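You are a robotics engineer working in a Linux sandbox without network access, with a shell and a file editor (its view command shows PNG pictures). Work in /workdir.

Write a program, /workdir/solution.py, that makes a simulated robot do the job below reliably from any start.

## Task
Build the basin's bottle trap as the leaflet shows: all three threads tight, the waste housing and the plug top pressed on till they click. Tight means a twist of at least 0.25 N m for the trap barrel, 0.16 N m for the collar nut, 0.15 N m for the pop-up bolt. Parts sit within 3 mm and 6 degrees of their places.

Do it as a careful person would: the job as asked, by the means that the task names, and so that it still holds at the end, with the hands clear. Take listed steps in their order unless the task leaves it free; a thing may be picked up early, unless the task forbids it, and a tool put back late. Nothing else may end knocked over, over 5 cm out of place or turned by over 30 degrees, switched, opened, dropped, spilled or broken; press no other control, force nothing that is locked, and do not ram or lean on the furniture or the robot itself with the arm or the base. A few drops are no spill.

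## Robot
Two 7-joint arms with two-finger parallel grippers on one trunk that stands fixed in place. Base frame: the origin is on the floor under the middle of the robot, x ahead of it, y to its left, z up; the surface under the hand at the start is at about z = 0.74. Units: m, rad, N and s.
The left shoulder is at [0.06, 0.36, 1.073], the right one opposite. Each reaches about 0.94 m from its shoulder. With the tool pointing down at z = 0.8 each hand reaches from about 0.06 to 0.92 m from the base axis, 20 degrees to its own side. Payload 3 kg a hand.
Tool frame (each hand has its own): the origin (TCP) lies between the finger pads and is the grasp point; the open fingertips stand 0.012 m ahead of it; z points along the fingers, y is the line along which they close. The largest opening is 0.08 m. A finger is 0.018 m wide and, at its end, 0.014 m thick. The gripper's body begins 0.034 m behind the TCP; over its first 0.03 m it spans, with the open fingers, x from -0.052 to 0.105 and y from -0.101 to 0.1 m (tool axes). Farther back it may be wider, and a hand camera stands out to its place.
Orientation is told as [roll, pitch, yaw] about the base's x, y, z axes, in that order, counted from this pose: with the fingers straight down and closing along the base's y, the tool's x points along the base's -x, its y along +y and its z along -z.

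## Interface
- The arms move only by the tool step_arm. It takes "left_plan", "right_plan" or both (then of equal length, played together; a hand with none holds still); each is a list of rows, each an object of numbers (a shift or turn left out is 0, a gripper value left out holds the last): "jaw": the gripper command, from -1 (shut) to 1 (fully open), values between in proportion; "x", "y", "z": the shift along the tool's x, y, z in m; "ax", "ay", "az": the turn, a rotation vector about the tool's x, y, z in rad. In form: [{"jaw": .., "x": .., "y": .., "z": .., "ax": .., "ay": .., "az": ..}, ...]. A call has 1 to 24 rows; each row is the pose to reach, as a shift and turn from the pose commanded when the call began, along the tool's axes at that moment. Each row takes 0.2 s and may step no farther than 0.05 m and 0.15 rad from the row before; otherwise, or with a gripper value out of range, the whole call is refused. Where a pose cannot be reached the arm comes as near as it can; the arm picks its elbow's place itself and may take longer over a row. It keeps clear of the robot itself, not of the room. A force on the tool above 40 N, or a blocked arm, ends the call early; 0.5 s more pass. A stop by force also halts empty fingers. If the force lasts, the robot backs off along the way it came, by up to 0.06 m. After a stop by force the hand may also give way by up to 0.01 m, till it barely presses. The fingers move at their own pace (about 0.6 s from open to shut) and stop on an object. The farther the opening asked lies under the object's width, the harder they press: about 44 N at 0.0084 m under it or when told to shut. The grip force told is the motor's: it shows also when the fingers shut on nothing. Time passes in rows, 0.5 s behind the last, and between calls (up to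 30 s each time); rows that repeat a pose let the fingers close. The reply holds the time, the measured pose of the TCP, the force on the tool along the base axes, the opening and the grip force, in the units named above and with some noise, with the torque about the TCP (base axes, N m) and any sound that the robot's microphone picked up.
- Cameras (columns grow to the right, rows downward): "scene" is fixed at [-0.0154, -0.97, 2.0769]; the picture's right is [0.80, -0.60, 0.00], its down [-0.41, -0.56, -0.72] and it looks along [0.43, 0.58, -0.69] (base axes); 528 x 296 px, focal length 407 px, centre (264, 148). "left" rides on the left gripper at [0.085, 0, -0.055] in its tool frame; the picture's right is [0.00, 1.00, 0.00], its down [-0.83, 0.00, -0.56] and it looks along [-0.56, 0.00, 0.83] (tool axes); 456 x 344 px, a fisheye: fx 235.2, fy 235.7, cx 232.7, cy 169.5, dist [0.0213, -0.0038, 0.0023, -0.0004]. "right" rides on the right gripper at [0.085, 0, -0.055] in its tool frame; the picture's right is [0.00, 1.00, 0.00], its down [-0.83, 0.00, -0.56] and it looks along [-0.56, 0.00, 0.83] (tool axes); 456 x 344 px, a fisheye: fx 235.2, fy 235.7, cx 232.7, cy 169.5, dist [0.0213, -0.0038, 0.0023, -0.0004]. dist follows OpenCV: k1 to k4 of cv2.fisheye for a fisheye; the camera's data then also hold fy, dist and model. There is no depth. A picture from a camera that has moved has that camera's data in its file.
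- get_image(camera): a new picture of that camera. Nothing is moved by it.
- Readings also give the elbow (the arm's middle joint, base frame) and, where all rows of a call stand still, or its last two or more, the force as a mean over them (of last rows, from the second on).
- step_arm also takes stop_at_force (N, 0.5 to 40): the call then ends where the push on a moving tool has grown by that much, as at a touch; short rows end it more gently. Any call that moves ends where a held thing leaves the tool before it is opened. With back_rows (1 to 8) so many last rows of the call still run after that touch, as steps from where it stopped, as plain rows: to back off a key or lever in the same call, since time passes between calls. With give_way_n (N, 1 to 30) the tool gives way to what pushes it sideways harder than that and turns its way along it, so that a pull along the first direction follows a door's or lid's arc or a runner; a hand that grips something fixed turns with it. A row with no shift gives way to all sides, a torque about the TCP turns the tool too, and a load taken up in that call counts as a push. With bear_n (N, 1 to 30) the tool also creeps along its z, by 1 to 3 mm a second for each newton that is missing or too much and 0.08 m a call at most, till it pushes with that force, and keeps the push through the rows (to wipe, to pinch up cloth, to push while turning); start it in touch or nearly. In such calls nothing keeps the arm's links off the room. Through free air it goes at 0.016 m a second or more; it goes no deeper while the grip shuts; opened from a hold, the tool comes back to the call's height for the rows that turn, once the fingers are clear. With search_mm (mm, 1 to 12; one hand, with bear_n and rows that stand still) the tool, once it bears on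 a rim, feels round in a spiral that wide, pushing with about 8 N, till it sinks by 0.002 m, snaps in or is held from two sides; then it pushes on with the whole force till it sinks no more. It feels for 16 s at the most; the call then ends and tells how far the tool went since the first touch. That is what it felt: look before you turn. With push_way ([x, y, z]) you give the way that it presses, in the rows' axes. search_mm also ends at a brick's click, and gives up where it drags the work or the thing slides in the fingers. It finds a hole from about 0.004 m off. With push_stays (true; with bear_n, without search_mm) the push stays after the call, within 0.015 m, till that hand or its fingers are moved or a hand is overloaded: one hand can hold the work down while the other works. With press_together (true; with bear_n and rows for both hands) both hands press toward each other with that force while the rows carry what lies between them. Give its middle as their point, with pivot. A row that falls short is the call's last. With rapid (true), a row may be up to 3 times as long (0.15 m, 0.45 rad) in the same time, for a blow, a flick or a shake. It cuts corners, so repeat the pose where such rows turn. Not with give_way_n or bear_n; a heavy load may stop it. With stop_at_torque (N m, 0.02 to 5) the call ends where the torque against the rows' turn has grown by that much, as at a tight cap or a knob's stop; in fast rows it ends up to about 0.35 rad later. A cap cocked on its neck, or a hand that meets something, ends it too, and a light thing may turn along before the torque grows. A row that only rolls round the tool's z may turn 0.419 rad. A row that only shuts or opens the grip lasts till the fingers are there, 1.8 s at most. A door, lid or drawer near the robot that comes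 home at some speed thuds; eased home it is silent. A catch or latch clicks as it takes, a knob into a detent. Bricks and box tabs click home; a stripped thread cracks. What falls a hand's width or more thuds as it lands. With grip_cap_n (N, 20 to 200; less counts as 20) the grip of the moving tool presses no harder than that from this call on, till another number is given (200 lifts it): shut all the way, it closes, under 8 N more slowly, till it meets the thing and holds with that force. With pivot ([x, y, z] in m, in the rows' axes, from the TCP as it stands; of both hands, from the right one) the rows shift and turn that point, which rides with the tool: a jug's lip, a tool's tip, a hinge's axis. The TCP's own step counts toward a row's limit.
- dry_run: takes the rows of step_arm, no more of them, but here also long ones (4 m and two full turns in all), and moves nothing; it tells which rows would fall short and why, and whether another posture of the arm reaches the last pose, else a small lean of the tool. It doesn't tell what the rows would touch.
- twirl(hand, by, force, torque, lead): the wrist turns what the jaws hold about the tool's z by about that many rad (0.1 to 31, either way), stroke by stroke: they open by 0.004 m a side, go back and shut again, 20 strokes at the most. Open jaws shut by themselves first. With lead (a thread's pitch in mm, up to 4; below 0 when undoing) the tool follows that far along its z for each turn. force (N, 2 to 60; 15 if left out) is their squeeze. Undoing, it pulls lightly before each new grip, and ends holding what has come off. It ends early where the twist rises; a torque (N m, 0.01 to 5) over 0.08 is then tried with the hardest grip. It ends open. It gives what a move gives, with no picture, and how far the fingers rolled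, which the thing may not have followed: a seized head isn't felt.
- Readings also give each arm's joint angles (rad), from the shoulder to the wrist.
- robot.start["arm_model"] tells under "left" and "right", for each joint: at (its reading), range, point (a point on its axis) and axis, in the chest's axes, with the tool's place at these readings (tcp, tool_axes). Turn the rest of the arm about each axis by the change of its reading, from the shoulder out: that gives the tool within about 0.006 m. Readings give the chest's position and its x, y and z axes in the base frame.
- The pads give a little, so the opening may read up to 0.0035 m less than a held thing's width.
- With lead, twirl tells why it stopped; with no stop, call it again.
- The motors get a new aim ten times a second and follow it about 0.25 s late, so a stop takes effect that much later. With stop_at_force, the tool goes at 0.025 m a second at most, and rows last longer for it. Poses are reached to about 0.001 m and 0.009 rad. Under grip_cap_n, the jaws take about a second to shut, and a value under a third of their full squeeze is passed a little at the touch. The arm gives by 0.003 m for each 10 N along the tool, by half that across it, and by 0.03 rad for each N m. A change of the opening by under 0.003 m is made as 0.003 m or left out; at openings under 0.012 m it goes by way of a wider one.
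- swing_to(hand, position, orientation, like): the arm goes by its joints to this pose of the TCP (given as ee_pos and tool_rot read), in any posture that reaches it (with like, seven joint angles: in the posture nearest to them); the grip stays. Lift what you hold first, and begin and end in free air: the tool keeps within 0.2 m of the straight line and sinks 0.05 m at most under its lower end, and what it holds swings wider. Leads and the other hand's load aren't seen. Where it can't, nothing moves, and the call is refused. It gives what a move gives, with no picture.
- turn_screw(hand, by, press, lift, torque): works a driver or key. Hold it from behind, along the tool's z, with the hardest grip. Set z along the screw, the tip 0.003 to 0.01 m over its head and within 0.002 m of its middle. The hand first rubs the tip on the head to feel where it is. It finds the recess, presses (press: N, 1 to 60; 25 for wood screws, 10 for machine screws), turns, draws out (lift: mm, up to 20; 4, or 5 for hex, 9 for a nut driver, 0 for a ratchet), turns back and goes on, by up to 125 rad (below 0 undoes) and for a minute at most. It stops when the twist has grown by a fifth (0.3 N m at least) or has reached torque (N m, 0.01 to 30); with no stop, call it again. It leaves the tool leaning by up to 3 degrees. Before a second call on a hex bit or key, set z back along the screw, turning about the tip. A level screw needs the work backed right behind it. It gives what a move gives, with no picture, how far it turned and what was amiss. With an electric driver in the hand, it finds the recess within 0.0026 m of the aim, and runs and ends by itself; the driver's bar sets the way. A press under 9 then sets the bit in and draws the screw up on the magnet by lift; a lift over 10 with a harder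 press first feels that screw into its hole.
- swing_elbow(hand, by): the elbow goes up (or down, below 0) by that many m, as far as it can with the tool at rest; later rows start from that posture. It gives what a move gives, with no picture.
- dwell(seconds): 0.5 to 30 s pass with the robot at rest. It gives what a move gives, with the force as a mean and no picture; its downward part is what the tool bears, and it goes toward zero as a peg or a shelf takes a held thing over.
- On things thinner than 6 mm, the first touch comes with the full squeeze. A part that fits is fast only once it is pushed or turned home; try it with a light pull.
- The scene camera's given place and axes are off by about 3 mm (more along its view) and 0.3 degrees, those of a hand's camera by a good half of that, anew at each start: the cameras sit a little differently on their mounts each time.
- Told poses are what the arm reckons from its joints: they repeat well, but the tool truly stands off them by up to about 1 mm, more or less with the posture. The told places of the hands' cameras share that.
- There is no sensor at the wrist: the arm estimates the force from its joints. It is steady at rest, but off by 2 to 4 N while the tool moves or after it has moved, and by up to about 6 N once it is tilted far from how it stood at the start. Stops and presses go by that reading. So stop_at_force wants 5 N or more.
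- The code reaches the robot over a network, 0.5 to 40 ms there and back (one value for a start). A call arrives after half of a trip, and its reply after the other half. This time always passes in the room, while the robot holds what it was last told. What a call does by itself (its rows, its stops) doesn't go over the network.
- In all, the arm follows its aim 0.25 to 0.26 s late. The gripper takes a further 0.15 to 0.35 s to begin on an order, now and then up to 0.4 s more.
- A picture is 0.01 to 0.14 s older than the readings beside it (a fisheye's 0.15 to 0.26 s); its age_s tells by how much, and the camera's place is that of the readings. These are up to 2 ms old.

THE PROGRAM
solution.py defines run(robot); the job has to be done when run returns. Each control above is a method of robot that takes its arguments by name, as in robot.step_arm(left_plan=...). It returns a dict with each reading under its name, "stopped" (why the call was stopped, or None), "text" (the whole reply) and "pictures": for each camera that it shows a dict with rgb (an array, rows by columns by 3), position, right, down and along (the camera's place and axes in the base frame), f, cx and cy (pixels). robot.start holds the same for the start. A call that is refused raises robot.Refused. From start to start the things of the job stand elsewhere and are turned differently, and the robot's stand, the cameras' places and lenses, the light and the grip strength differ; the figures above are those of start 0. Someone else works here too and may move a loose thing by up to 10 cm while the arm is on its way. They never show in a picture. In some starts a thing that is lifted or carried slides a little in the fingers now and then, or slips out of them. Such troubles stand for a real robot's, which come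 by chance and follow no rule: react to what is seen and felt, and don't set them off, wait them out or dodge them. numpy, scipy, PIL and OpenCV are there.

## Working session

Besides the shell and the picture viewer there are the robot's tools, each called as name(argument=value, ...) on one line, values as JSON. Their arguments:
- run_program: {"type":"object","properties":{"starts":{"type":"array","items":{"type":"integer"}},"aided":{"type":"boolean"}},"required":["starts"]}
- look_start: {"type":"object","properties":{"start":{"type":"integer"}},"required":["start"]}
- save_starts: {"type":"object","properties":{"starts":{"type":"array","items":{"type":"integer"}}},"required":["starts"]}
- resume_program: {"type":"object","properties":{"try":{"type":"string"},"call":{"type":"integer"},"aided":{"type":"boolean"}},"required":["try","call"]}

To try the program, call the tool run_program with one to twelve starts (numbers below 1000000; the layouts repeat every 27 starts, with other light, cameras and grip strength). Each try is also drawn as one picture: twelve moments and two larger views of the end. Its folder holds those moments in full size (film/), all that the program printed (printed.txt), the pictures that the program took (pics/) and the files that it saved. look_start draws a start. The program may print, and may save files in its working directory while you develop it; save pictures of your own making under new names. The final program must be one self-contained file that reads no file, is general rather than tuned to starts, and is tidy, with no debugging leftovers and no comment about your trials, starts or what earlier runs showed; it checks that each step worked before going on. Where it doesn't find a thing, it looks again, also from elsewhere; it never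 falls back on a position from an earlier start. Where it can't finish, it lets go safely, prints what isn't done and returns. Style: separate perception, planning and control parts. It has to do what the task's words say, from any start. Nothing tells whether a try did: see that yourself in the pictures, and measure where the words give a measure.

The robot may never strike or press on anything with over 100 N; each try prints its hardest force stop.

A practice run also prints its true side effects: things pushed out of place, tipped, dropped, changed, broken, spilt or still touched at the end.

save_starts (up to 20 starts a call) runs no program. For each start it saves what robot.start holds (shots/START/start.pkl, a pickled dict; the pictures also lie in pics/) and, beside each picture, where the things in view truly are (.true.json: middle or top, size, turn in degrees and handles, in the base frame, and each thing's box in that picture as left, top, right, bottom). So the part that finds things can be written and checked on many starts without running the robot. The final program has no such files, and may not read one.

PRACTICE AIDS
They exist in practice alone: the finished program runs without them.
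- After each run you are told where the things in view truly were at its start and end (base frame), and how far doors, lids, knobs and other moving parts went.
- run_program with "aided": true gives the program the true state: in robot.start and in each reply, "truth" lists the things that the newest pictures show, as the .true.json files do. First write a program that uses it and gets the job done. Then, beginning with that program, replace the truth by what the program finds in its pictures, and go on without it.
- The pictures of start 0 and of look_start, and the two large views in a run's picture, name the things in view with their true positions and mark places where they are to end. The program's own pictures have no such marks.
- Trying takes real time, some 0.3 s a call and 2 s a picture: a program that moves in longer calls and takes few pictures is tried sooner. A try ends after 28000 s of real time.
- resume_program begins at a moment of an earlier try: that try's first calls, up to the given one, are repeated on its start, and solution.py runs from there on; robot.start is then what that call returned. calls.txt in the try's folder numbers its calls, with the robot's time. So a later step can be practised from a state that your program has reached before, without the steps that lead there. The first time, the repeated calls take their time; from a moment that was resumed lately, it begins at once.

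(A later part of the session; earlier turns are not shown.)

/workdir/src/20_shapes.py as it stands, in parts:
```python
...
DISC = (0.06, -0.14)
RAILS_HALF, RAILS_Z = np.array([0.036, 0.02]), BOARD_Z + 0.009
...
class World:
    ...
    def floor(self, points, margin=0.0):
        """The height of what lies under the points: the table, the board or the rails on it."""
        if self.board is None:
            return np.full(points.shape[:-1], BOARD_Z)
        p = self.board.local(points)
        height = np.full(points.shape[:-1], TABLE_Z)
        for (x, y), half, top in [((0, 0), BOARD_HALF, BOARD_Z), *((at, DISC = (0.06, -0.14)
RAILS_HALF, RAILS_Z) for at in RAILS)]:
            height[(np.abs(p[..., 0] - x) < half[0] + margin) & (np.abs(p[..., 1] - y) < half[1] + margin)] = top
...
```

```bash
cd /workdir && cat src/40_planning.py
```

```text
# ======================================================================
# Planning
# ======================================================================

DOWN = np.diag([-1.0, 1.0, -1.0])
PAD_CENTRE, PAD_HALF = 0.003, 0.009
HOVER = 0.05
SPINS = np.linspace(0, 2 * np.pi, 24, endpoint=False)
BODY_BOXES = [(-0.019, 0.019, -0.101, 0.101, -0.06, -0.034), (-0.03, 0.03, -0.101, 0.101, -0.1, -0.06),
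              (-0.052, -0.028, -0.016, 0.016, -0.075, -0.04), (0.03, 0.08, -0.01, 0.01, -0.095, -0.068),
              (0.078, 0.105, -0.013, 0.013, -0.08, -0.048)]
FINGER_BOXES = [(-0.009, 0.009, 0.0, 0.014, -0.007, 0.012), (-0.009, 0.009, 0.001, 0.02, -0.02, -0.007),
                (-0.009, 0.009, 0.003, 0.028, -0.034, -0.02)]

# How a hand holds a part: the tool's pose in the part's frame, the width held and the opening on the way in.
Grasp = namedtuple("Grasp", "tool width opening cost")
Carry = namedtuple("Carry", "cost hand grasp targets")


def box_skin(boxes, spacing):
    points = []
    for box in boxes:
        ticks = [np.linspace(a, b, int(np.ceil((b - a) / spacing)) + 1) for a, b in np.reshape(box, (3, 2))]
        grid = np.stack(np.meshgrid(*ticks, indexing="ij"), axis=-1)
        outer = np.ones(grid.shape[:3], bool)
        outer[1:-1, 1:-1, 1:-1] = False
        points.append(grid[outer])
    return np.concatenate(points)


BODY_SKIN, FINGER_SKIN = box_skin(BODY_BOXES, 0.011), box_skin(FINGER_BOXES, 0.005)


def hand_probes(opening):
    """Balls that cover a hand and its wrist: their centres in the tool frame and their radii."""
    finger = FINGER_SKIN + opening / 2 * Y
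    wrist = np.outer(np.arange(-0.125, -0.25, -0.025), Z)
    radii = np.r_[np.full(2 * len(finger), 0.001), np.full(len(BODY_SKIN), 0.004), np.full(len(wrist), 0.05)]
    return np.concatenate([finger, finger * (1, -1, 1), BODY_SKIN, wrist]), radii


def hand_distance(points, tool, opening):
    """The distance of points from a hand."""
    p = tool.local(points)
    p[..., 1] = np.abs(p[..., 1])
    fingers = np.array(FINGER_BOXES) + opening / 2 * np.array([0, 0, 1, 1, 0, 0])
    nearest = np.hypot(np.maximum(np.hypot(p[..., 0], p[..., 1]) - 0.05, 0), np.maximum(p[..., 2] + 0.1, 0))
    for box in np.r_[BODY_BOXES, fingers]:
        nearest = np.minimum(nearest, np.linalg.norm(p - np.clip(p, box[::2], box[1::2]), axis=-1))
    return nearest


def pointing(spin, pitch=0.0):
    """Tool axes with the fingers down and the camera toward the spin's heading, then pitched toward the camera."""
    return turn((spin + np.pi) * Z) @ DOWN @ turn(pitch * Y)


def lean_and_spin(R):
    """Tool axes as the lean of the fingers from straight down, a rotation vector, and the spin before it."""
    lean = unit(np.cross(-Z, R[:, 2])) * between(-Z, R[:, 2])
    return lean, azimuth(turn(-lean) @ R[:, 0])


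def blend(a, b, share, laps=0):
    """A tool pose on the way from a to b; the spin takes the short way and so many whole laps more."""
    (lean_a, spin_a), (lean_b, spin_b) = lean_and_spin(a.R), lean_and_spin(b.R)
    spin = spin_a + share * (wrap(spin_b - spin_a) + 2 * np.pi * laps)
    return Pose(a.t + share * (b.t - a.t), turn(lean_a + share * (lean_b - lean_a)) @ pointing(spin))


class Kinematics:
    """An arm's joints, from the model that the robot tells."""

    def __init__(self, model, chest):
        self.home = np.array(model["at"])
        self.low, self.high = np.array(model["range"]).T
        self.points, self.axes = chest(np.array(model["point"])), unit(np.array(model["axis"]) @ chest.R.T)
        self.tool = chest @ Pose(model["tcp"], Rotation.from_matrix(np.array(model["tool_axes"]).T).as_matrix())
        self.shoulder = self.points[0]

    def chain(self, joints):
        """For rows of joint angles: the tool's place and axes, and each joint's place and axis."""
        R, t = np.tile(np.eye(3), (len(joints), 1, 1)), np.zeros((len(joints), 3))
        places, axes = [], []
        for point, axis, angle in zip(self.points, self.axes, (joints - self.home).T):
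            places.append(R @ point + t), axes.append(R @ axis)
            R = R @ Rotation.from_rotvec(np.outer(angle, axis)).as_matrix()
            t = places[-1] - R @ point
        return R @ self.tool.t + t, R @ self.tool.R, np.stack(places, axis=1), np.stack(axes, axis=1)

    def solve(self, tools):
        """For tool poses: the strain on the arm (infinite if out of reach), its joints' places and its angles."""
        goal_t, goal_R = np.array([p.t for p in tools]), np.array([p.R for p in tools])
        joints = np.tile(self.home, (len(tools), 1))
        spins = np.array([lean_and_spin(R)[1] for R in goal_R]) - lean_and_spin(self.tool.R)[1]
        joints[:, 6] += wrap(spins) * np.sign(self.axes[6, 2])
        low, high = np.r_[self.low[:3], 0.55, self.low[4:6], -99], np.r_[self.high[:6], 99]
        for _ in range(36):
            t, R, places, axes = self.chain(joints)
            error = np.c_[goal_t - t, 0.3 * Rotation.from_matrix(goal_R @ R.transpose(0, 2, 1)).as_rotvec()]
            J = np.concatenate([np.cross(axes, t[:, None] - places), 0.3 * axes], axis=2)
            step = (J @ np.linalg.solve(J.transpose(0, 2, 1) @ J + 2e-4 * np.eye(6), error[..., None]))[..., 0]
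            joints = np.clip(joints + step / np.maximum(np.abs(step).max(axis=1, keepdims=True) / 0.25, 1), low, high)
        middle = (self.low[6] + self.high[6]) / 2
        joints[:, 6] = middle + wrap(joints[:, 6] - middle)
        room = np.minimum(joints - self.low, self.high - joints)
        room[:, 3] = np.minimum(room[:, 3], joints[:, 3] - 0.6)
        strain = (np.maximum(1 - room / 0.5, 0) ** 2).sum(axis=1) * 4 + 0.3 * joints[:, 2] ** 2
        strain[(np.linalg.norm(error, axis=1) > 0.001) | (room.min(axis=1) < 0.1)] = np.inf
        return strain, places, joints


def grasp_at(centre, spin, pitch, width, gap, short=0.0, cost=0.0):
    """A grasp with the pads' middle at the centre, or so much short of it."""
    tool = Pose(centre, pointing(spin, pitch)).backed(PAD_CENTRE + short)
    return Grasp(tool, width, min(width + 2 * gap, 0.08), cost)


def top_grasp(name, spin, pitch, gap=0.006, short=0.0):
    """A grasp at the place from which the part can be put into the trap. Rings are taken by their wall."""
    width, lowest = HOLDS[name]
    centre = (lowest + PAD_HALF * (abs(np.cos(pitch)) + abs(np.sin(pitch))) - short * np.cos(pitch)) * Z
    cost = 1.2 * abs(pitch) + 150 * short + (0.006 - gap) * 200 + (pitch < -0.6)
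    return grasp_at(centre, spin, pitch, width, gap, short, cost)


def placing_grasps(name):
    """The grasps with which a part may be put on upright."""
    grasps = []
    if name in RINGS:
        offset = SHAPES[name].radius - HOLDS[name][0] / 2
        for spin, pitch, side in product(SPINS, np.radians([0, -5, 5, -10, 10, -15, 15, -21, 21]), (-1, 1)):
            grasp = top_grasp(name, spin, pitch, 0.0052)
            grasps.append(grasp._replace(tool=grasp.tool.shifted(side * offset * grasp.tool.R[:, 1]),
                                         cost=5 * abs(pitch)))
        return grasps
    for spin, gap in product(SPINS, (0.006, 0.0032)):
        grasps += [top_grasp(name, spin, pitch, gap) for pitch in np.radians([0, -8, 8, -16, 16, -26, 26, 38])]
        if name in ("base", "sieve", "barrel", "tube", "housing", "nut", "bolt"):
            grasps += [top_grasp(name, spin, pitch, gap, short)
                       for pitch in np.radians([52, 65, 78, 90, -52, -65, -90]) for short in (0, 0.0035, 0.0065)]
    return grasps


def shifting_grasps(name):
    """Other grasps for a part that lies on its side; they only serve to take it to where there is room."""
    shape, grasps = SHAPES[name], []
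    if name == "barrel":
        for spin, pitch in product((np.pi / 2, -np.pi / 2), np.radians([90, 75, 105, -90, -75, -105])):
            grasps.append(grasp_at(0.005 * Z, spin, pitch, 0.058, 0.005))
        outlet = shape.lathes[1].frame
        for spin, pitch in product(SPINS, np.radians([90, 70, -90, -70])):
            grasp = grasp_at(0.052 * Z, spin, pitch, 0.033, 0.005)
            grasps.append(grasp._replace(tool=outlet @ grasp.tool))
    elif name == "bolt":
        across = Pose(shape.middle, axes_from(Y, X))
        for spin, pitch, short in product((0, np.pi), np.radians([-120, -105, -90, -70, 70, 90, 105, 120]), (0, 0.005)):
            grasp = grasp_at(np.zeros(3), spin, pitch, shape.height, 0.005, short, 1.0)
            grasps.append(grasp._replace(tool=across @ grasp.tool))
    if shape.round:
        heights = (0.022, 0.038) if name == "bolt" else shape.height * np.array([0.3, 0.5])
        for height, spin, pitch, short in product(heights, SPINS[[0, 1, 11, 12, 13, 23]],
                                                  np.radians([90, 70, 110, -90, -70, -110]), (0, 0.004)):
            grasps.append(grasp_at(height * Z, spin, pitch, 2 * shape.radius, 0.0045, short, 100 * short))
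    return grasps


def counter_grasps(name):
    """Grasps from the side, with the camera up, by which the other hand holds a part against a twist."""
    if name == "barrel":
        return [grasp_at(OUTLET_HEIGHT * Z + 0.055 * X, np.pi, pitch, 0.032, 0.008) for pitch in np.radians([80, 86])]
    height, pitch = (0.022, 83) if name == "base" else (0.026, 93)
    return [grasp_at(height * Z, 0.0, np.radians(pitch), 0.056, 0.009, 0.003)]


def spun(pose, spins=SPINS):
    return [pose.turned(spin * Z, pose.t) for spin in spins]


def longest_run(flags):
    """The indices of the longest run of true flags round a circle."""
    n, best = len(flags), []
    for first in range(n):
        length = next((k for k in range(n) if not flags[(first + k) % n]), n)
        if length > len(best):
            best = [(first + k) % n for k in range(length)]
    return best


class Planner:
    """Chooses hand poses that an arm reaches and that keep clear of the things in the world."""

    def __init__(self, start):
        chest = Pose(start["chest position"], np.array(start["chest axes"], float).T)
        self.arms = {hand: Kinematics(start["arm_model"][hand], chest) for hand in HANDS}

    @staticmethod
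    def room(world, points, radii, near=(), other_hand=None):
        """For rows of balls: their least distance from the floor and the things named near, and from all else."""
        tight = (points[..., 2] - radii - world.floor(points, 0.001)).min(axis=1)
        wide = np.full(len(points), 0.05)
        low, high = points.min(axis=(0, 1)), points.max(axis=(0, 1))
        for name, pose in world.things.items():
            shape, middle = SHAPES[name], world.middle(name)
            if np.linalg.norm(middle - np.clip(middle, low, high)) < shape.bound + 0.09:
                ray = points - middle
                rows, cols = np.nonzero(np.einsum("...i,...i", ray, ray) < (shape.bound + 0.025 + radii) ** 2)
                distance = shape.distance(pose.local(points[rows, cols])) - radii[cols]
                np.minimum.at(tight if name in near else wide, rows, distance)
        if other_hand:
            wide = np.minimum(wide, (hand_distance(points, *other_hand) - radii).min(axis=1) - 0.002)
        return tight, wide

    @staticmethod
    def easel_depth(world, points, radii):
        """How far rows of balls reach into the space behind the board in which the leaflet's easel may stand."""
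        if world.board is None:
            return np.zeros(len(points))
        x, y, z = np.moveaxis(world.board.local(points), 2, 0)
        depth = np.minimum.reduce([x - 0.14 - 0.3 * z, y + 0.35, 0.14 - y, 0.275 - z]) + radii
        return np.maximum(depth.max(axis=1), 0)

    def hand_room(self, world, tools, opening, near=(), other_hand=None, load=None):
        """The room round a hand at each pose, as in room, and its depth in the easel's space."""
        centres, radii = hand_probes(opening)
        if load is not None:
            centres, radii = np.r_[centres, load], np.r_[radii, np.zeros(len(load))]
        results = []
        for first in range(0, len(tools), 100):
            points = np.array([tool(centres) for tool in tools[first:first + 100]])
            results.append((*self.room(world, points, radii, near, other_hand), self.easel_depth(world, points, radii)))
        return [np.concatenate(column) for column in zip(*results)]

    def arm_costs(self, world, hand, tools):
        """The strain on an arm at each tool pose; infinite where it doesn't reach or its forearm has no room."""
        strain, places, _ = self.arms[hand].solve(tools)
        shares = np.linspace(0, 0.5, 6)[:, None]
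        forearm = places[:, 4, None] * (1 - shares) + places[:, 3, None] * shares
        points = np.concatenate([forearm, (places[:, 4, None] + places[:, 6, None]) / 2], axis=1)
        radii = np.full(points.shape[1], 0.068)
        room = np.minimum(*self.room(world, points, radii))
        return np.where(room < 0, np.inf, strain + 100 * self.easel_depth(world, points, radii))

    def costs(self, world, hand, ways, opening, near=(), other_hand=None):
        """The cost of each way, a list of tool poses of which the first and the last have to be in reach."""
        cost, alive = np.zeros(len(ways)), np.arange(len(ways))
        shoulder = self.arms[hand].shoulder
        cost[[np.linalg.norm(way[0].backed(0.207).t - shoulder) > 0.815 for way in ways]] = np.inf
        for k in range(len(ways[0]) if ways else 0):
            alive = np.flatnonzero(np.isfinite(cost))
            if len(alive):
                tight, wide, easel = self.hand_room(world, [ways[i][k] for i in alive], opening, near, other_hand)
                here = 3 * np.maximum(1 - wide / 0.014, 0) ** 2 + 80 * easel
                here[(tight < 0) | (wide < 0) | (easel > 0.075)] = np.inf
                cost[alive] = np.maximum(cost[alive], here)
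        for k in {0, len(ways[0]) - 1} if ways else ():
            alive = np.flatnonzero(np.isfinite(cost))
            if len(alive):
                cost[alive] += self.arm_costs(world, hand, [ways[i][k] for i in alive]) / 2
        return cost

    def pick_costs(self, world, hand, name, grasps):
        """The cost of going in to each grasp and of lifting the part with it."""
        pose, cost = world.things[name], np.full(len(grasps), np.inf)
        tools = [pose @ grasp.tool for grasp in grasps]
        for opening in {grasp.opening for grasp in grasps}:
            chosen = [i for i, g in enumerate(grasps) if g.opening == opening and tools[i].axis[2] < -0.7]
            ways = [[tools[i], tools[i].shifted(0.03 * Z), tools[i].backed(0.02), tools[i].backed(HOVER)] for i in chosen]
            near = [name, *world.built] if name in world.built else [name]
            cost[chosen] = self.costs(world.changed(**{name: None}), hand, ways, opening, near)
            own = [i for i in chosen if np.isfinite(cost[i])]
            if own:
                alone = world.changed(**dict.fromkeys(set(world.things) - {name}))
                cost[own] += np.where(self.hand_room(alone, [tools[i] for i in own], opening, near)[0] < 0, np.inf, 0)
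        return cost + [grasp.cost + 0.6 * between(tool.axis, -Z) for grasp, tool in zip(grasps, tools)]

    def put_costs(self, world, hand, name, grasp, targets):
        """The cost of coming down to each of the part's target poses, letting go and drawing back."""
        tools = [target @ grasp.tool for target in targets]
        ways = [[tool, tool.backed(0.025), tool.backed(HOVER), tool.shifted(0.06 * Z)] for tool in tools]
        return self.costs(world.changed(**{name: None}), hand, ways, release_opening(name, grasp), world.built)

    def carry(self, world, name, grasps, targets, barred=()):
        """The cheapest way for one hand to take a part to one of the targets; None if there is none."""
        best = None
        for hand in HANDS:
            picks, kinds = self.pick_costs(world, hand, name, grasps), {}
            for i in np.argsort(picks):
                tool = world.things[name] @ grasps[i].tool
                if not np.isfinite(picks[i]) or len(kinds) >= 10 or (best and picks[i] > best.cost):
                    break
                grasp = grasps[i]
                kind = (round(grasp.tool.R[2, 0], 2), round(grasp.tool.R[2, 1], 2), round(grasp.tool.t[2], 3),
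                        np.sign(np.round(grasp.tool.t @ grasp.tool.R[:, 1], 3)))
                if kind in kinds or any(h == hand and tool.gap(t)[0] < 0.02 and tool.gap(t)[1] < 0.3 for h, t in barred):
                    continue
                kinds[kind] = puts = self.put_costs(world, hand, name, grasp, targets)
                if np.isfinite(puts.min()) and (best is None or picks[i] + puts.min() < best.cost):
                    best = Carry(picks[i] + puts.min(), hand, grasp, targets)
        return best

    def free_spots(self, world, name, count=4):
        """Places on the board with room round them, in easy reach and away from the trap; the best first."""
        local = lattice([0.015 * X, 0.015 * Y], (6, 21))
        spots = world.board(local)
        room = np.minimum.reduce([
            *(np.linalg.norm((spots[:, None] - pose(SHAPES[other].skin[::9]))[..., :2], axis=2).min(axis=1)
              for other, pose in world.others(name)),
            *(np.linalg.norm(np.maximum(np.abs(local[:, :2] - at) - RAILS_HALF, 0), axis=1) + 0.01 for at in RAILS),
            np.linalg.norm(local[:, :2] - DISC, axis=1) - 0.005, (BOARD_HALF - np.abs(local[:, :2])).min(axis=1) + 0.02])
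        reach = np.min([np.linalg.norm((spots - arm.shoulder)[:, :2], axis=1) for arm in self.arms.values()], axis=0)
        merit = (np.minimum(room, SHAPES[name].bound + 0.03) - 0.5 * np.maximum(reach - 0.72, 0)
                 - np.maximum(0.14 - np.linalg.norm(local, axis=1), 0) - 0.03 * np.linalg.norm(local, axis=1))
        merit[room < SHAPES[name].radius + 0.012] = -np.inf
        chosen = []
        while len(chosen) < count and np.isfinite(merit.max()):
            chosen.append(spots[merit.argmax()])
            merit[np.linalg.norm(spots - chosen[-1], axis=1) < 0.07] = -np.inf
        return chosen

    def resting_targets(self, world, name, R):
        """Poses with the attitude R, spun about the vertical, in which a part rests on a free spot of the board."""
        shape, rest = SHAPES[name], world.changed(**{name: None})
        middle = R @ shape.middle
        foot = Pose([-middle[0], -middle[1], -(shape.skin @ R[2]).min()], R)
        targets = [foot.turned(spin * Z, 0 * Z).shifted(spot) for spot in self.free_spots(world, name) for spin in SPINS]
        if not targets:
            return []
        points = np.array([target(shape.skin[::3]) for target in targets])
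        tight, wide = self.room(rest, points, np.zeros(points.shape[1]))
        on_board = (np.abs(world.board.local(points)[..., :2]) < BOARD_HALF).all(axis=(1, 2))
        return [target for target, ok in zip(targets, (tight > -0.001) & (wide > 0.012) & on_board) if ok]

    def window(self, world, hand, name, opening, other_hand=None, heights=(0.0,)):
        """The widest sweep, clockwise, of a hand round an upright part that it holds from above.

        Returns the sweep's angle, its first tool pose and its cost.
        """
        foot, best = Pose(world.things[name].t), (0.0, None, np.inf)
        spins = -np.linspace(0, 2 * np.pi, 48, endpoint=False)
        for pitch in np.radians([0, 4, -4, 8, -8, 13, -13]):
            tools = [foot @ top_grasp(name, spin, pitch).tool for spin in spins]
            ways = [[tool.shifted(height * Z) for height in heights] for tool in tools]
            costs = self.costs(world.changed(**{name: None}), hand, ways, opening, world.built, other_hand)
            run = longest_run(costs < 4.0)
            sweep = (len(run) - 1) * 2 * np.pi / len(spins)
            if sweep > best[0] + 0.5:
                best = (sweep, tools[run[0]], float(np.median(costs[run])) + 10 * abs(pitch))
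            if best[0] > (0.9 if other_hand else 3.0):
                break
        return best

    def viewpoints(self, world, point, distances, mounts, pitches=(0, -18, 18, 34), bearings=(0.0,), hands=HANDS):
        """Tool poses from which a hand's camera has a free view of a point: (cost, hand, tool) for each."""
        found = []
        for hand in hands:
            tools = []
            for spin, pitch, bearing, distance in product(SPINS, np.radians(pitches), bearings, distances):
                R = pointing(spin, pitch)
                sight = R @ turn(bearing * Y) @ mounts[hand].axis
                eye = point - distance * sight
                if not any(SHAPES[name].hides(pose.local((point - 0.035 * sight)[None]), pose.local(eye))[0]
                           for name, pose in world.things.items() if name in world.built):
                    tools.append(Pose(eye - R @ mounts[hand].t, R))
            costs = self.costs(world, hand, [[tool.shifted(-0.006 * Z)] for tool in tools], 0.08)
            found += [(cost, hand, tool) for cost, tool in zip(costs, tools) if np.isfinite(cost)]
        return found

    def routes(self, world, hand, start, goal, opening, load=None, near=(), other_hand=None):
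        """Yields ways from one tool pose to another that keep clear of the world, the more direct ones first."""
        arm = self.arms[hand]
        ends = np.minimum(*self.hand_room(world, [start, goal], opening, near, other_hand, load)[:2])
        joints = arm.solve([start, goal])[2]
        roll = (joints[1, 6] - joints[0, 6]) * np.sign(arm.axes[6, 2])
        swing = azimuth(goal.t - arm.shoulder) - azimuth(start.t - arm.shoulder)
        short = wrap(lean_and_spin(goal.R)[1] - lean_and_spin(start.R)[1])
        laps = sorted((0, -1, 1), key=lambda n: abs(short + 2 * np.pi * n - roll - swing))[:2]
        higher = max(start.t[2], goal.t[2])
        levels = [None, *np.arange(higher, max(higher, 1.02) + 0.09, 0.03)]
        for lap, pull, level in product(laps, (0.0, 0.07, 0.16), levels):
            corners = [start, goal] if level is None else [start, start.at_height(level), goal.at_height(level), goal]
            if pull:
                if level is None:
                    continue
                corners[2:2] = [p.shifted(pull * unit((arm.shoulder - p.t) * (1, 1, 0))) for p in corners[1:3]]
            legs = []
            for k, (a, b) in enumerate(zip(corners, corners[1:])):
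                extra = lap if k == len(corners) // 2 - 1 else 0
                angle = sum(blend(a, b, s, extra).gap(blend(a, b, s + 0.125, extra))[1] for s in np.arange(0, 1, 0.125))
                count = int(np.ceil(max(a.gap(b)[0] / 0.015, angle / 0.12) - 0.02))
                if count:
                    legs.append([blend(a, b, (i + 1) / count, extra) for i in range(count)])
            path = [pose for leg in legs for pose in leg]
            if not path:
                yield [[goal]]
                return
            tight, wide, easel = self.hand_room(world, path, opening, near, other_hand, load)
            away = np.array([[p.gap(end)[0] + 0.05 * p.gap(end)[1] for end in (start, goal)] for p in path])
            needed = np.minimum((ends - 0.002 + 0.15 * away).min(axis=1), 0.016)
            if (np.minimum(tight, wide) >= needed).all() and (easel <= max(easel[0], easel[-1]) + 0.004).all():
                places = arm.solve(path[::3])[1][:, 4:]
                if np.minimum(*self.room(world, places, np.full(3, 0.06))).min() > 0:
                    yield legs


def release_opening(name, grasp):
    return 0.0125 if grasp.width < 0.01 else min(grasp.width + 0.009, 0.08)


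def finger_floor(tool):
    """The height of the fingers' lowest corner."""
    return min(tool(np.array([x, y, 0.012]))[2] for x in (-PAD_HALF, PAD_HALF) for y in (-0.01, 0.01))


def stop_height(world, name, held):
    """The height over the board at which a part's foot stops as it is lowered; held is its pose in the hand.

    A ring goes only till the finger inside it meets the rim of the part that takes it.
    """
    step = STEPS[name]
    if name not in RINGS:
        return step.rest
    rim = STEPS[step.takers[0]].seat + SHAPES[step.takers[0]].height
    return rim - finger_floor(Pose() @ held.inverse())


def squared(name, pose):
    """The same pose with a round part's x axis turned to point up, so that the fingers can close level."""
    if SHAPES[name].round and pose.tilt > 0.03 and pose.tilt < np.pi - 0.03:
        return Pose(pose.t, axes_from(pose.axis, Z))
    return pose
```

```bash
cd /workdir && cat dv.py && cat tmp/plan.py && cat tmp/det.py
```

```text
import glob,pickle,numpy as np,cv2
def build(upto='99'):
    return ''.join(open(f).read() for f in sorted(glob.glob('/workdir/src/*.py')) if f.split('/')[-1][:2]<=upto)
exec(compile(build(),'built','exec'))
TN={'hair sieve':'sieve','base seal':'seal','dip tube':'tube','tube washer':'washer','waste gasket':'gasket','strainer flange':'flange','trap barrel':'barrel','collar nut':'nut','waste housing':'housing','pop-up bolt':'bolt','plug top':'plug','trap base':'base','grey draining board':'holder'}
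def rpy2R(r): return Rotation.from_euler('xyz',r).as_matrix()@np.diag([-1.,1,-1])
def tpose(t):
    n=TN[t['name']]; s=SHAPES[n]; c=np.array(t['centre']); y=np.radians(t['yaw'])
    if n=='holder': return Pose([c[0],c[1],BOARD_Z])
    if t['tilt']>60:
        a=heading(y-np.pi/2)*(-1 if n=='bolt' else 1); ti=np.radians(t['tilt']); a=a*np.sin(ti)+Z*np.cos(ti); R=axes_from(a,heading(y))
    else: R=axes_from(Z,heading(y))
    off=s.middle+(0.0175*X if n=='barrel' else 0)
    P=Pose(c-R@off,R)
    if t['tilt']==0 and abs(P.t[2]-BOARD_Z)<0.0012: P.t[2]=BOARD_Z
    return P
def loadrun(run):
    S=pickle.load(open(glob.glob(f'/workdir/runs/{run}*/saved.pkl')[0],'rb')); mounts={h:Pose() for h in HANDS}; out=[]
    for s in S:
        h=s['cam']
        if h=='scene': continue
        r=s['read']; v=View(s['pic'],h,Pose(r[h+'_ee_pos'],rpy2R(r[h+'_tool_rot'])),r[h+'_width'],mounts)
        v.name=s['name']; v.rgb=s['pic']['rgb']; v.raw={TN[t['name']]:t for t in (s['truth'] or []) if t['name'] in TN}; v.truth={k:tpose(t) for k,t in v.raw.items()}; out.append(v)
    return out
def draw(v,things,sc=3,crop=None,mask=False,label=''):
    im=np.ascontiguousarray(v.rgb).copy()
    if mask: im[v.open_to<1]=(im[v.open_to<1]*0.7+np.array([60,0,60])).astype(np.uint8)
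    im=cv2.resize(im,None,fx=sc,fy=sc,interpolation=cv2.INTER_CUBIC)
    for n,p in things.items():
        c=Contour(v,n,p,things.items())
        for q,w in zip(c.pixels,c.weights):
            cv2.circle(im,tuple(np.rint(((q+0.5)*sc-0.5)*16).astype(int)),16,(255,0,0) if w>0.4 else (255,0,255),-1,cv2.LINE_AA,4)
    if crop is not None:
        c,r=crop; u=((v.project(c)+0.5)*sc).astype(int); r=int(r*sc); im=np.pad(im,((r,r),(r,r),(0,0)))
        u=np.clip(u,0,np.array(im.shape[1::-1])-2*r); im=im[u[1]:u[1]+2*r,u[0]:u[0]+2*r]
    im=np.ascontiguousarray(im[::-1,::-1]); cv2.putText(im,label,(4,16),0,0.55,(255,255,0),2); return im
def sheet(ims,cols,out='/workdir/tmp/a.png'):
    H=max(i.shape[0] for i in ims);W=max(i.shape[1] for i in ims)
    ims=[np.pad(i,((0,H-i.shape[0]),(0,W-i.shape[1]),(0,0))) for i in ims]
    while len(ims)%cols: ims.append(np.zeros_like(ims[0]))
    cv2.imwrite(out,np.vstack([np.hstack(ims[i:i+cols]) for i in range(0,len(ims),cols)])[:,:,::-1])
import os; os.environ['OMP_NUM_THREADS']=os.environ['OPENBLAS_NUM_THREADS']='1'
import sys,json; sys.path.insert(0,'/workdir')
from dv import *
def world_of(st):
    T={}
    for f in glob.glob(f'/workdir/shots/{st}/pics/*.true.json'): T.update({TN[t['name']]:t for t in json.load(open(f))['things'] if t['name'] in TN})
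    w=World(); P={k:tpose(t) for k,t in T.items()}
    det=glob.glob(f'/workdir/tmp/det_031_start{216+st}.pkl')
    if det:
        D=pickle.load(open(det[0],'rb'))['things']
        for k in STEPS:
            if k not in P or (T[k]['tilt'] and (st,k) not in((2,'barrel'),(8,'washer'))): P[k]=Pose(*D[k])
    w.set_board(Pose([*P['base'].t[:2],BOARD_Z]))
    for k in STEPS:
        if k in P:
            p=P[k]
            if k=='barrel' and not det:
                s=np.sign(p.R[2,1]); p=p.turned(-0.19*s*p.axis*(1 if np.cross(p.axis,p.R[:,0])[2]*s>0 else -1),p.t)
            sk=p(SHAPES[k].skin); d=(sk[:,2]-w.floor(sk)).min(); w.things[k]=squared(k,p.shifted(-d*Z))
    w.built=['base']; return w
def one(st):
    start=pickle.load(open(f'/workdir/shots/{st}/start.pkl','rb')); pl=Planner(start); w=world_of(st); out=f'{st:2d} {w.board.t[:2]} '; t0=time.time()
    for n in list(STEPS)[1:]:
        if n in w.things:
            G=placing_grasps(n); h=stop_height(w,n,G[0].tool.inverse())+(0.004 if n in RINGS else 0)
            c=pl.carry(w,n,G,spun(w.place_for(n,h))); tag=''
            if c is None:
                c=pl.carry(w,n,G,pl.resting_targets(w,n,np.eye(3))); tag='STAGE'
            if c is None and w.things[n].tilt>1:
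                c=pl.carry(w,n,shifting_grasps(n),pl.resting_targets(w,n,w.things[n].R)); tag='SHIFT'
            if c is None: out+=f'{n[:4]}:NONE '
            else:
                pit=np.degrees(np.arctan2(c.grasp.tool.R[2,0],-c.grasp.tool.R[2,2]))
                if tag or c.cost>1.5 or abs(pit)>1: out+=f'{n[:4]}:{tag}{c.hand[0]}{pit:.0f}/{c.cost:.1f} '
        w.things[n]=w.place_for(n,STEPS[n].seat); w.built.append(n)
        if n=='barrel': w.things[n]=Pose(w.things[n].t,turn(2.0*Z))
    return out+f't{time.time()-t0:.0f}'
if __name__=='__main__':
    from multiprocessing import Pool
    with Pool(2) as p:
        for o in p.imap(one,[int(a) for a in sys.argv[1:]]): print(o,flush=True)
import os; os.environ['OMP_NUM_THREADS']=os.environ['OPENBLAS_NUM_THREADS']='1'
import sys; sys.path.insert(0,'/workdir')
from dv import *
cv2.setNumThreads(1)
def one(run):
    V=loadrun(run); raw={}; T={}
    for v in V[2:]:
        if v.name in('survey',): raw.update(v.raw); T.update(v.truth)
    sv=[v for v in V if v.name=='survey']; rv=[v for v in V if v.name=='roll']
    t0=time.time(); w=World(); b=find_board(sv,np.array([0.6,-0.25]),np.array([0.93,0.25])); w.set_board(b)
    out=f'{run[9:]} '
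    ks={'holder':w.things['holder'],'base':Pose(b.t)}
    for n,r in zip(('seal','gasket'),RAILS):
        s,p=search(n,sv,w,b.t[:2]+r-0.03,b.t[:2]+r+0.03)
        if s>DOUBTFUL: ks[n]=p
    P,q=fit(ks,sv+rv,{k:[0.004,0.004,0.0005,0.003,0.003,0.003] if k in('holder','base') else [0.004]*3+[0.1]*3 for k in ks},calibrate=True,reaches=(6,5,4,3,2,1.5))
    b=Pose([*P['holder'].t[:2],BOARD_Z],b.R); w.set_board(b); out+=f'cal {np.round(P["holder"].t*1000,1)} '
    lo,hi=b.t[:2]-BOARD_HALF-0.09,b.t[:2]+BOARD_HALF+0.09; sc={}
    for n in RESTS:
        t0=time.time()
        if n=='base': s,p=settle(n,Pose(b.t),best_views(sv,b.t,4),w.others())
        else: s,p=search(n,sv,w,lo,hi)
        if p is None: out+=f'{n} NONE; '; continue
        w.things[n]=p; sc[n]=s
        out+=f'{n[:4]} {s*100:.0f}'+(f' t{time.time()-t0:.0f}' if time.time()-t0>6 else '')
        if n in T:
            off=SHAPES[n].middle+(0.0175*X if n=='barrel' else 0); e=np.linalg.norm(p(off)-raw[n]['centre'])*1000; dt=np.degrees(p.tilt)-raw[n]['tilt']
            if e>3.5 or abs(dt)>6: out+=f' !!e{e:.0f} dt{dt:.0f}'
            if raw[n]['tilt']>60 and p.axis@T[n].axis<0.9: out+=f' !!dir{p.axis@T[n].axis:.1f}'
        out+='; '
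    pickle.dump(dict(board=(b.t,b.R),things={k:(p.t,p.R) for k,p in w.things.items()},mounts={h:(m.t,m.R) for h,m in V[0].mounts.items()}),open(f'/workdir/tmp/det_{run}.pkl','wb'))
    return out
if __name__=='__main__':
    from multiprocessing import Pool
    with Pool(2) as p:
        for o in p.imap(one,sys.argv[1:]): print(o,flush=True)
```

```bash
cd /workdir && python - <<'E'
s=open('src/20_shapes.py').read()
s=s.replace("*((at, DISC = (0.06, -0.14)\nRAILS_HALF, RAILS_Z)","*((at, RAILS_HALF, RAILS_Z)")
open('src/20_shapes.py','w').write(s)
E
time python tmp/plan.py 0 7
```

```text
 0 [0.74 0.07] siev:r-16/0.5 barr:SHIFTl-90/0.1 hous:r-8/0.5 flan:r-8/0.5 bolt:r-90/4.4 plug:r-16/0.5 t9
 7 [0.74 0.02] siev:l16/0.5 barr:l65/1.7 hous:r-8/0.3 flan:r-8/0.3 bolt:r78/1.7 plug:r-8/0.3 t11
real	0m11.331s
user	0m19.360s
sys	0m1.199s
```

```bash
cd /workdir && cat lib0.py lib1.py; ls runs | tail -40; ls runs/031_start216
```

```text
import numpy as np, pickle, cv2
from scipy.spatial.transform import Rotation as Rot
R0=np.diag([-1.,1.,-1.])
def rpy2R(rpy): return Rot.from_euler('xyz',rpy).as_matrix()@R0
def R2rpy(R): return Rot.from_matrix(R@R0).as_euler('xyz')
CAMP=np.array([0.085,0,-0.055]); CAMA=np.array([-0.5626,0,0.8267])
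class B:
    def __init__(s,robot):
        s.r=robot; s.last=dict(robot.start); s.n=0; s.saved=[]
    def upd(s,o):
        s.last.update({k:v for k,v in o.items()}); s.o=o; return o
    def pose(s,h): return np.array(s.last[h+'_ee_pos']), rpy2R(s.last[h+'_tool_rot'])
    def rows(s,h,p,R,jaw=None,step=0.04,astep=0.13):
        p0,Rr=s.pose(h); d=Rr.T@(np.array(p)-p0); rv=Rot.from_matrix(Rr.T@R).as_rotvec()
        n=int(max(1,np.ceil(np.linalg.norm(d)/step),np.ceil(np.linalg.norm(rv)/astep)))
        out=[]
        for i in range(1,n+1):
            a=d*i/n;b=rv*i/n
            row=dict(x=a[0],y=a[1],z=a[2],ax=b[0],ay=b[1],az=b[2])
            row={k:float(v) for k,v in row.items()}
            if jaw is not None: row['jaw']=jaw
            out.append(row)
        return out
    def go(s,h,p,R=None,jaw=None,step=0.04,astep=0.13,**kw):
        if R is None: R=s.pose(h)[1]
        while True:
            rows=s.rows(h,p,R,jaw,step,astep)
            o=s.upd(s.r.step_arm(**{h+'_plan':rows[:24]},**kw))
            if o['stopped']:
                if 'limit' in o['stopped'] or 'as much as was asked' not in o['stopped']: print('STOP',o['stopped'][:150])
                return o
            if len(rows)<=24: return o
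    def pic(s,c,name=None):
        o=s.r.get_image(camera=c); p=o['pictures'][c]
        s.saved.append(dict(name=name,cam=c,pic=p,truth=o.get('truth'),read={k:v for k,v in s.last.items() if k not in('pictures','truth','arm_model')}))
        return p
    def dump(s): pickle.dump(s.saved,open('saved.pkl','wb'))
    def look(s,h,target,dist,R,name=None):
        p=np.array(target)-R@CAMA*dist-R@CAMP
        s.go(h,p,R); return s.pic(h,name)
def Rzx(z,xh):
    z=np.array(z,float); z/=np.linalg.norm(z); x=np.array(xh,float); x-=z*(x@z); x/=np.linalg.norm(x)
    return np.stack([x,np.cross(z,x),z],1)
def Rcam(along,up):
    # tool orientation whose camera looks along `along`, the fingers standing toward `up` in the picture
    a=np.array(along,float); a/=np.linalg.norm(a); d=np.array(up,float); d-=a*(d@a); d/=np.linalg.norm(d)
    Ct=np.array([[0,1,0],[-0.8267,0,-0.5626],[-0.5626,0,0.8267]])
    return np.stack([np.cross(d,a),d,a],1)@Ct
class C(B):
    def st(s,h,tag=''):
        L=s.last; extra=[l for l in s.o['text'].split('\n') if not l.startswith(('time_s','left_','right_','chest','left joints','right joints'))]
        print(f"[{s.n}] {tag} t={L['time_s']} p={L[h+'_ee_pos']} r={L[h+'_tool_rot']} F={L[h+'_contact_force']} T={L[h+'_wrist_torque']} w={L[h+'_width']} g={L[h+'_finger_force']}",*[e[:230] for e in extra])
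    def upd(s,o):
        s.n+=1; return B.upd(s,o)
    def pic(s,c,name=None):
        s.n+=1; p=B.pic(s,c,name); s.last['truth']=s.saved[-1]['truth']; return p
    def truth(s,n,h=None):
        if h: s.pic(h,n)
        for t in s.last['truth']:
            if t['name']==n:
                print('   TRUTH',n,t['centre'],'yaw',t['yaw'],'tilt',t['tilt'],t['foot_top_z']); return t
        print('   TRUTH',n,'not seen')
    def fine(s,h,p,R=None,**kw):
        if R is None: R=s.pose(h)[1]
        s.go(h,p,R,**kw)
        for i in range(3):
            q,Q=s.pose(h)
            if np.linalg.norm(q-p)<0.0004 and np.linalg.norm(Rot.from_matrix(Q.T@R).as_rotvec())<0.005: break
            s.go(h,p,R)
    def jaw(s,h,w,**kw):
        return s.upd(s.r.step_arm(**{h+'_plan':[dict(jaw=float(np.clip(w/0.04-1,-1,1)))]},**kw))
    def rel(s,h,d,step=0.02,**kw):
        return s.go(h,s.pose(h)[0]+np.array(d),None,step=step,**kw)
    def over(s,h,p,R,z=0.92):
        q=s.pose(h)[0]
        if q[2]<z-0.002: s.go(h,[q[0],q[1],z])
        s.go(h,[p[0],p[1],z],R)
    def call(s,name,**kw): return s.upd(getattr(s.r,name)(**kw))
def W(w): return float(np.clip(w/0.04-1,-1,1))
def yawR(y): return rpy2R([0,0,y])
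class D(C):
    def rows(s,h,p,R,jaw=None,step=0.04,astep=0.13):
        p0,Rr=s.pose(h); d=Rr.T@(np.array(p)-p0); rv=Rot.from_matrix(Rr.T@R).as_rotvec()
        n=max(np.linalg.norm(d)/step,np.linalg.norm(rv)/astep,1e-6)
        u=[1.0]; 
        if step>0.0051:
            for k in (0.08,0.25,0.55):
                if u[-1]-k/n>0.02/n: u.append(u[-1]-k/n)
        m=int(np.ceil(u[-1]*n-1e-9)); u=[u[-1]*i/m for i in range(1,m)]+u[::-1]
        out=[]
        for t in u:
            row={k:float(v) for k,v in zip(('x','y','z','ax','ay','az'),np.r_[d,rv]*t)}
            if jaw is not None: row['jaw']=jaw
            out.append(row)
        return out
    def S(s,h,rows,tag='',**kw):
        s.upd(s.r.step_arm(**{h+'_plan':rows},**kw)); s.st(h,tag)
    def down(s,h,dz,f=6,step=0.003,tag='down'):
        s.rel(h,[0,0,-dz],step=step,stop_at_force=f); s.st(h,tag)
    def st(s,h,tag=''):
        L=s.last; extra=[l for l in s.o['text'].split('\n') if not l.startswith(('time_s','left_','right_','chest','left joints','right joints','stops so far'))]
        extra=[e.replace('the force on the tool changed by as much as was asked','FORCE').replace("; the commanded pose now lies on the row's line, as far along as the tool got",'') for e in extra]
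        print(f"[{s.n}] {tag} t={L['time_s']} p={L[h+'_ee_pos']} r={L[h+'_tool_rot']} F={L[h+'_contact_force']} T={L[h+'_wrist_torque']} w={L[h+'_width']} g={L[h+'_finger_force']}".replace(', ',' '),*[e[:330] for e in extra])
Z=np.array([0,0,1.])
def hv(deg): return np.array([np.cos(np.radians(deg)),np.sin(np.radians(deg)),0])
014_start7
015_start7
016_start7
017_start7
018_start7
019_start7
020_start7
021_start7
022_start7
023_start7
024_start7
025_start7
026_start7
027_start7
028_start7
029_start7
030_start100
030_start101
030_start102
030_start103
030_start104
030_start105
030_start106
030_start107
030_start108
030_start109
030_start110
030_start111
031_start216
031_start217
031_start218
031_start219
031_start220
031_start221
031_start222
031_start223
031_start224
031_start225
031_start226
031_start227
arm.pkl
calls.txt
film
film.png
log.txt
pics
printed.txt
saved.pkl
solution.py
```

View /workdir/start0/pics/000_scene.png

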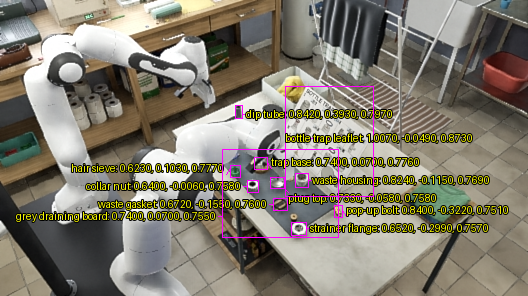

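```bash
cd /workdir && time python tmp/plan.py $(seq 0 26)
```

```text
 0 [0.74 0.07] siev:r-16/0.5 barr:SHIFTl-90/0.1 hous:r-8/0.5 flan:r-8/0.5 bolt:r-90/4.4 plug:r-16/0.5 t9
 1 [ 0.74 -0.03] siev:l16/0.5 barr:l90/2.9 tube:l-8/0.3 wash:l-5/1.0 nut:r-8/0.3 bolt:r90/1.9 t8
 2 [ 0.74 -0.03] siev:l16/0.5 barr:r78/1.9 tube:l-8/0.3 wash:NONE hous:l-8/0.3 bolt:r90/1.9 plug:r-8/0.3 t8
 3 [0.73946167 0.06987762] siev:r16/0.5 barr:l90/2.8 nut:r-8/0.3 hous:NONE flan:r8/0.5 bolt:r90/1.9 plug:r16/0.5 t10
 4 [ 0.74 -0.03] siev:l-16/0.5 barr:l90/1.9 wash:l-5/0.9 hous:l8/0.9 bolt:SHIFTr-110/6.6 t7
 5 [ 0.74 -0.03] siev:r26/0.8 barr:l90/2.1 tube:l-8/0.3 bolt:r90/1.9 t9
 6 [ 0.74 -0.03] siev:l16/0.5 barr:l90/2.0 tube:l8/0.3 bolt:r90/3.6 t9
 7 [0.74 0.02] siev:l16/0.5 barr:l65/1.7 hous:r-8/0.3 flan:r-8/0.3 bolt:r78/1.7 plug:r-8/0.3 t11
 8 [ 0.74 -0.03] siev:l16/0.4 barr:l65/1.7 tube:l8/0.3 wash:l-10/1.4 hous:r-26/4.0 bolt:NONE plug:r-8/0.3 t8
 9 [ 0.74 -0.03] siev:l38/1.0 barr:l52/1.5 tube:l-8/0.3 bolt:NONE t10
10 [ 0.74 -0.03] siev:l16/0.5 barr:l65/1.8 tube:l8/0.3 bolt:r65/1.6 plug:r-16/0.4 t10
11 [ 0.74 -0.03] siev:l16/0.5 barr:l-90/5.6 tube:l90/1.9 bolt:r90/1.9 t8
12 [0.74 0.07] siev:l-16/0.5 barr:l-90/5.2 hous:r-8/0.4 flan:r-8/0.5 bolt:r-90/4.3 plug:r16/0.5 t11
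13 [ 0.74 -0.03] siev:l16/0.5 barr:l65/1.7 tube:l-8/0.3 wash:NONE bolt:r90/5.3 t9
14 [0.74 0.07] siev:l16/0.5 barr:l65/1.7 hous:r8/0.4 flan:r8/0.5 bolt:SHIFTr-20/1.9 plug:r16/0.5 t9
15 [ 0.79 -0.03] siev:l-16/0.8 barr:l90/4.5 tube:l-26/1.3 wash:l-15/1.9 nut:r-8/0.3 hous:r-8/0.4 flan:r-8/0.4 bolt:l65/4.0 plug:r16/0.5 t7
16 [ 0.74 -0.03] siev:l16/0.5 barr:l78/2.0 hous:r-16/0.5 flan:r-8/0.7 bolt:r90/1.9 t10multiprocessing.pool.RemoteTraceback: 
"""
Traceback (most recent call last):
  File "/workdir/tmp/plan.py", line 22, in one
    start=pickle.load(open(f'/workdir/shots/{st}/start.pkl','rb')); pl=Planner(start); w=world_of(st); out=f'{st:2d} {w.board.t[:2]} '; t0=time.time()
                                                                                         ~~~~~~~~^^^^
  File "/workdir/tmp/plan.py", line 13, in world_of
    w.set_board(Pose([*P['base'].t[:2],BOARD_Z]))
                       ~^^^^^^^^
KeyError: 'base'
"""

The above exception was the direct cause of the following exception:

Traceback (most recent call last):
  File "/workdir/tmp/plan.py", line 41, in <module>
    for o in p.imap(one,[int(a) for a in sys.argv[1:]]): print(o,flush=True)
             ~~~~~~^^^^^^^^^^^^^^^^^^^^^^^^^^^^^^^^^^^^
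KeyError: 'base'

real	1m21.394s
user	2m33.676s
sys	0m7.476s
```

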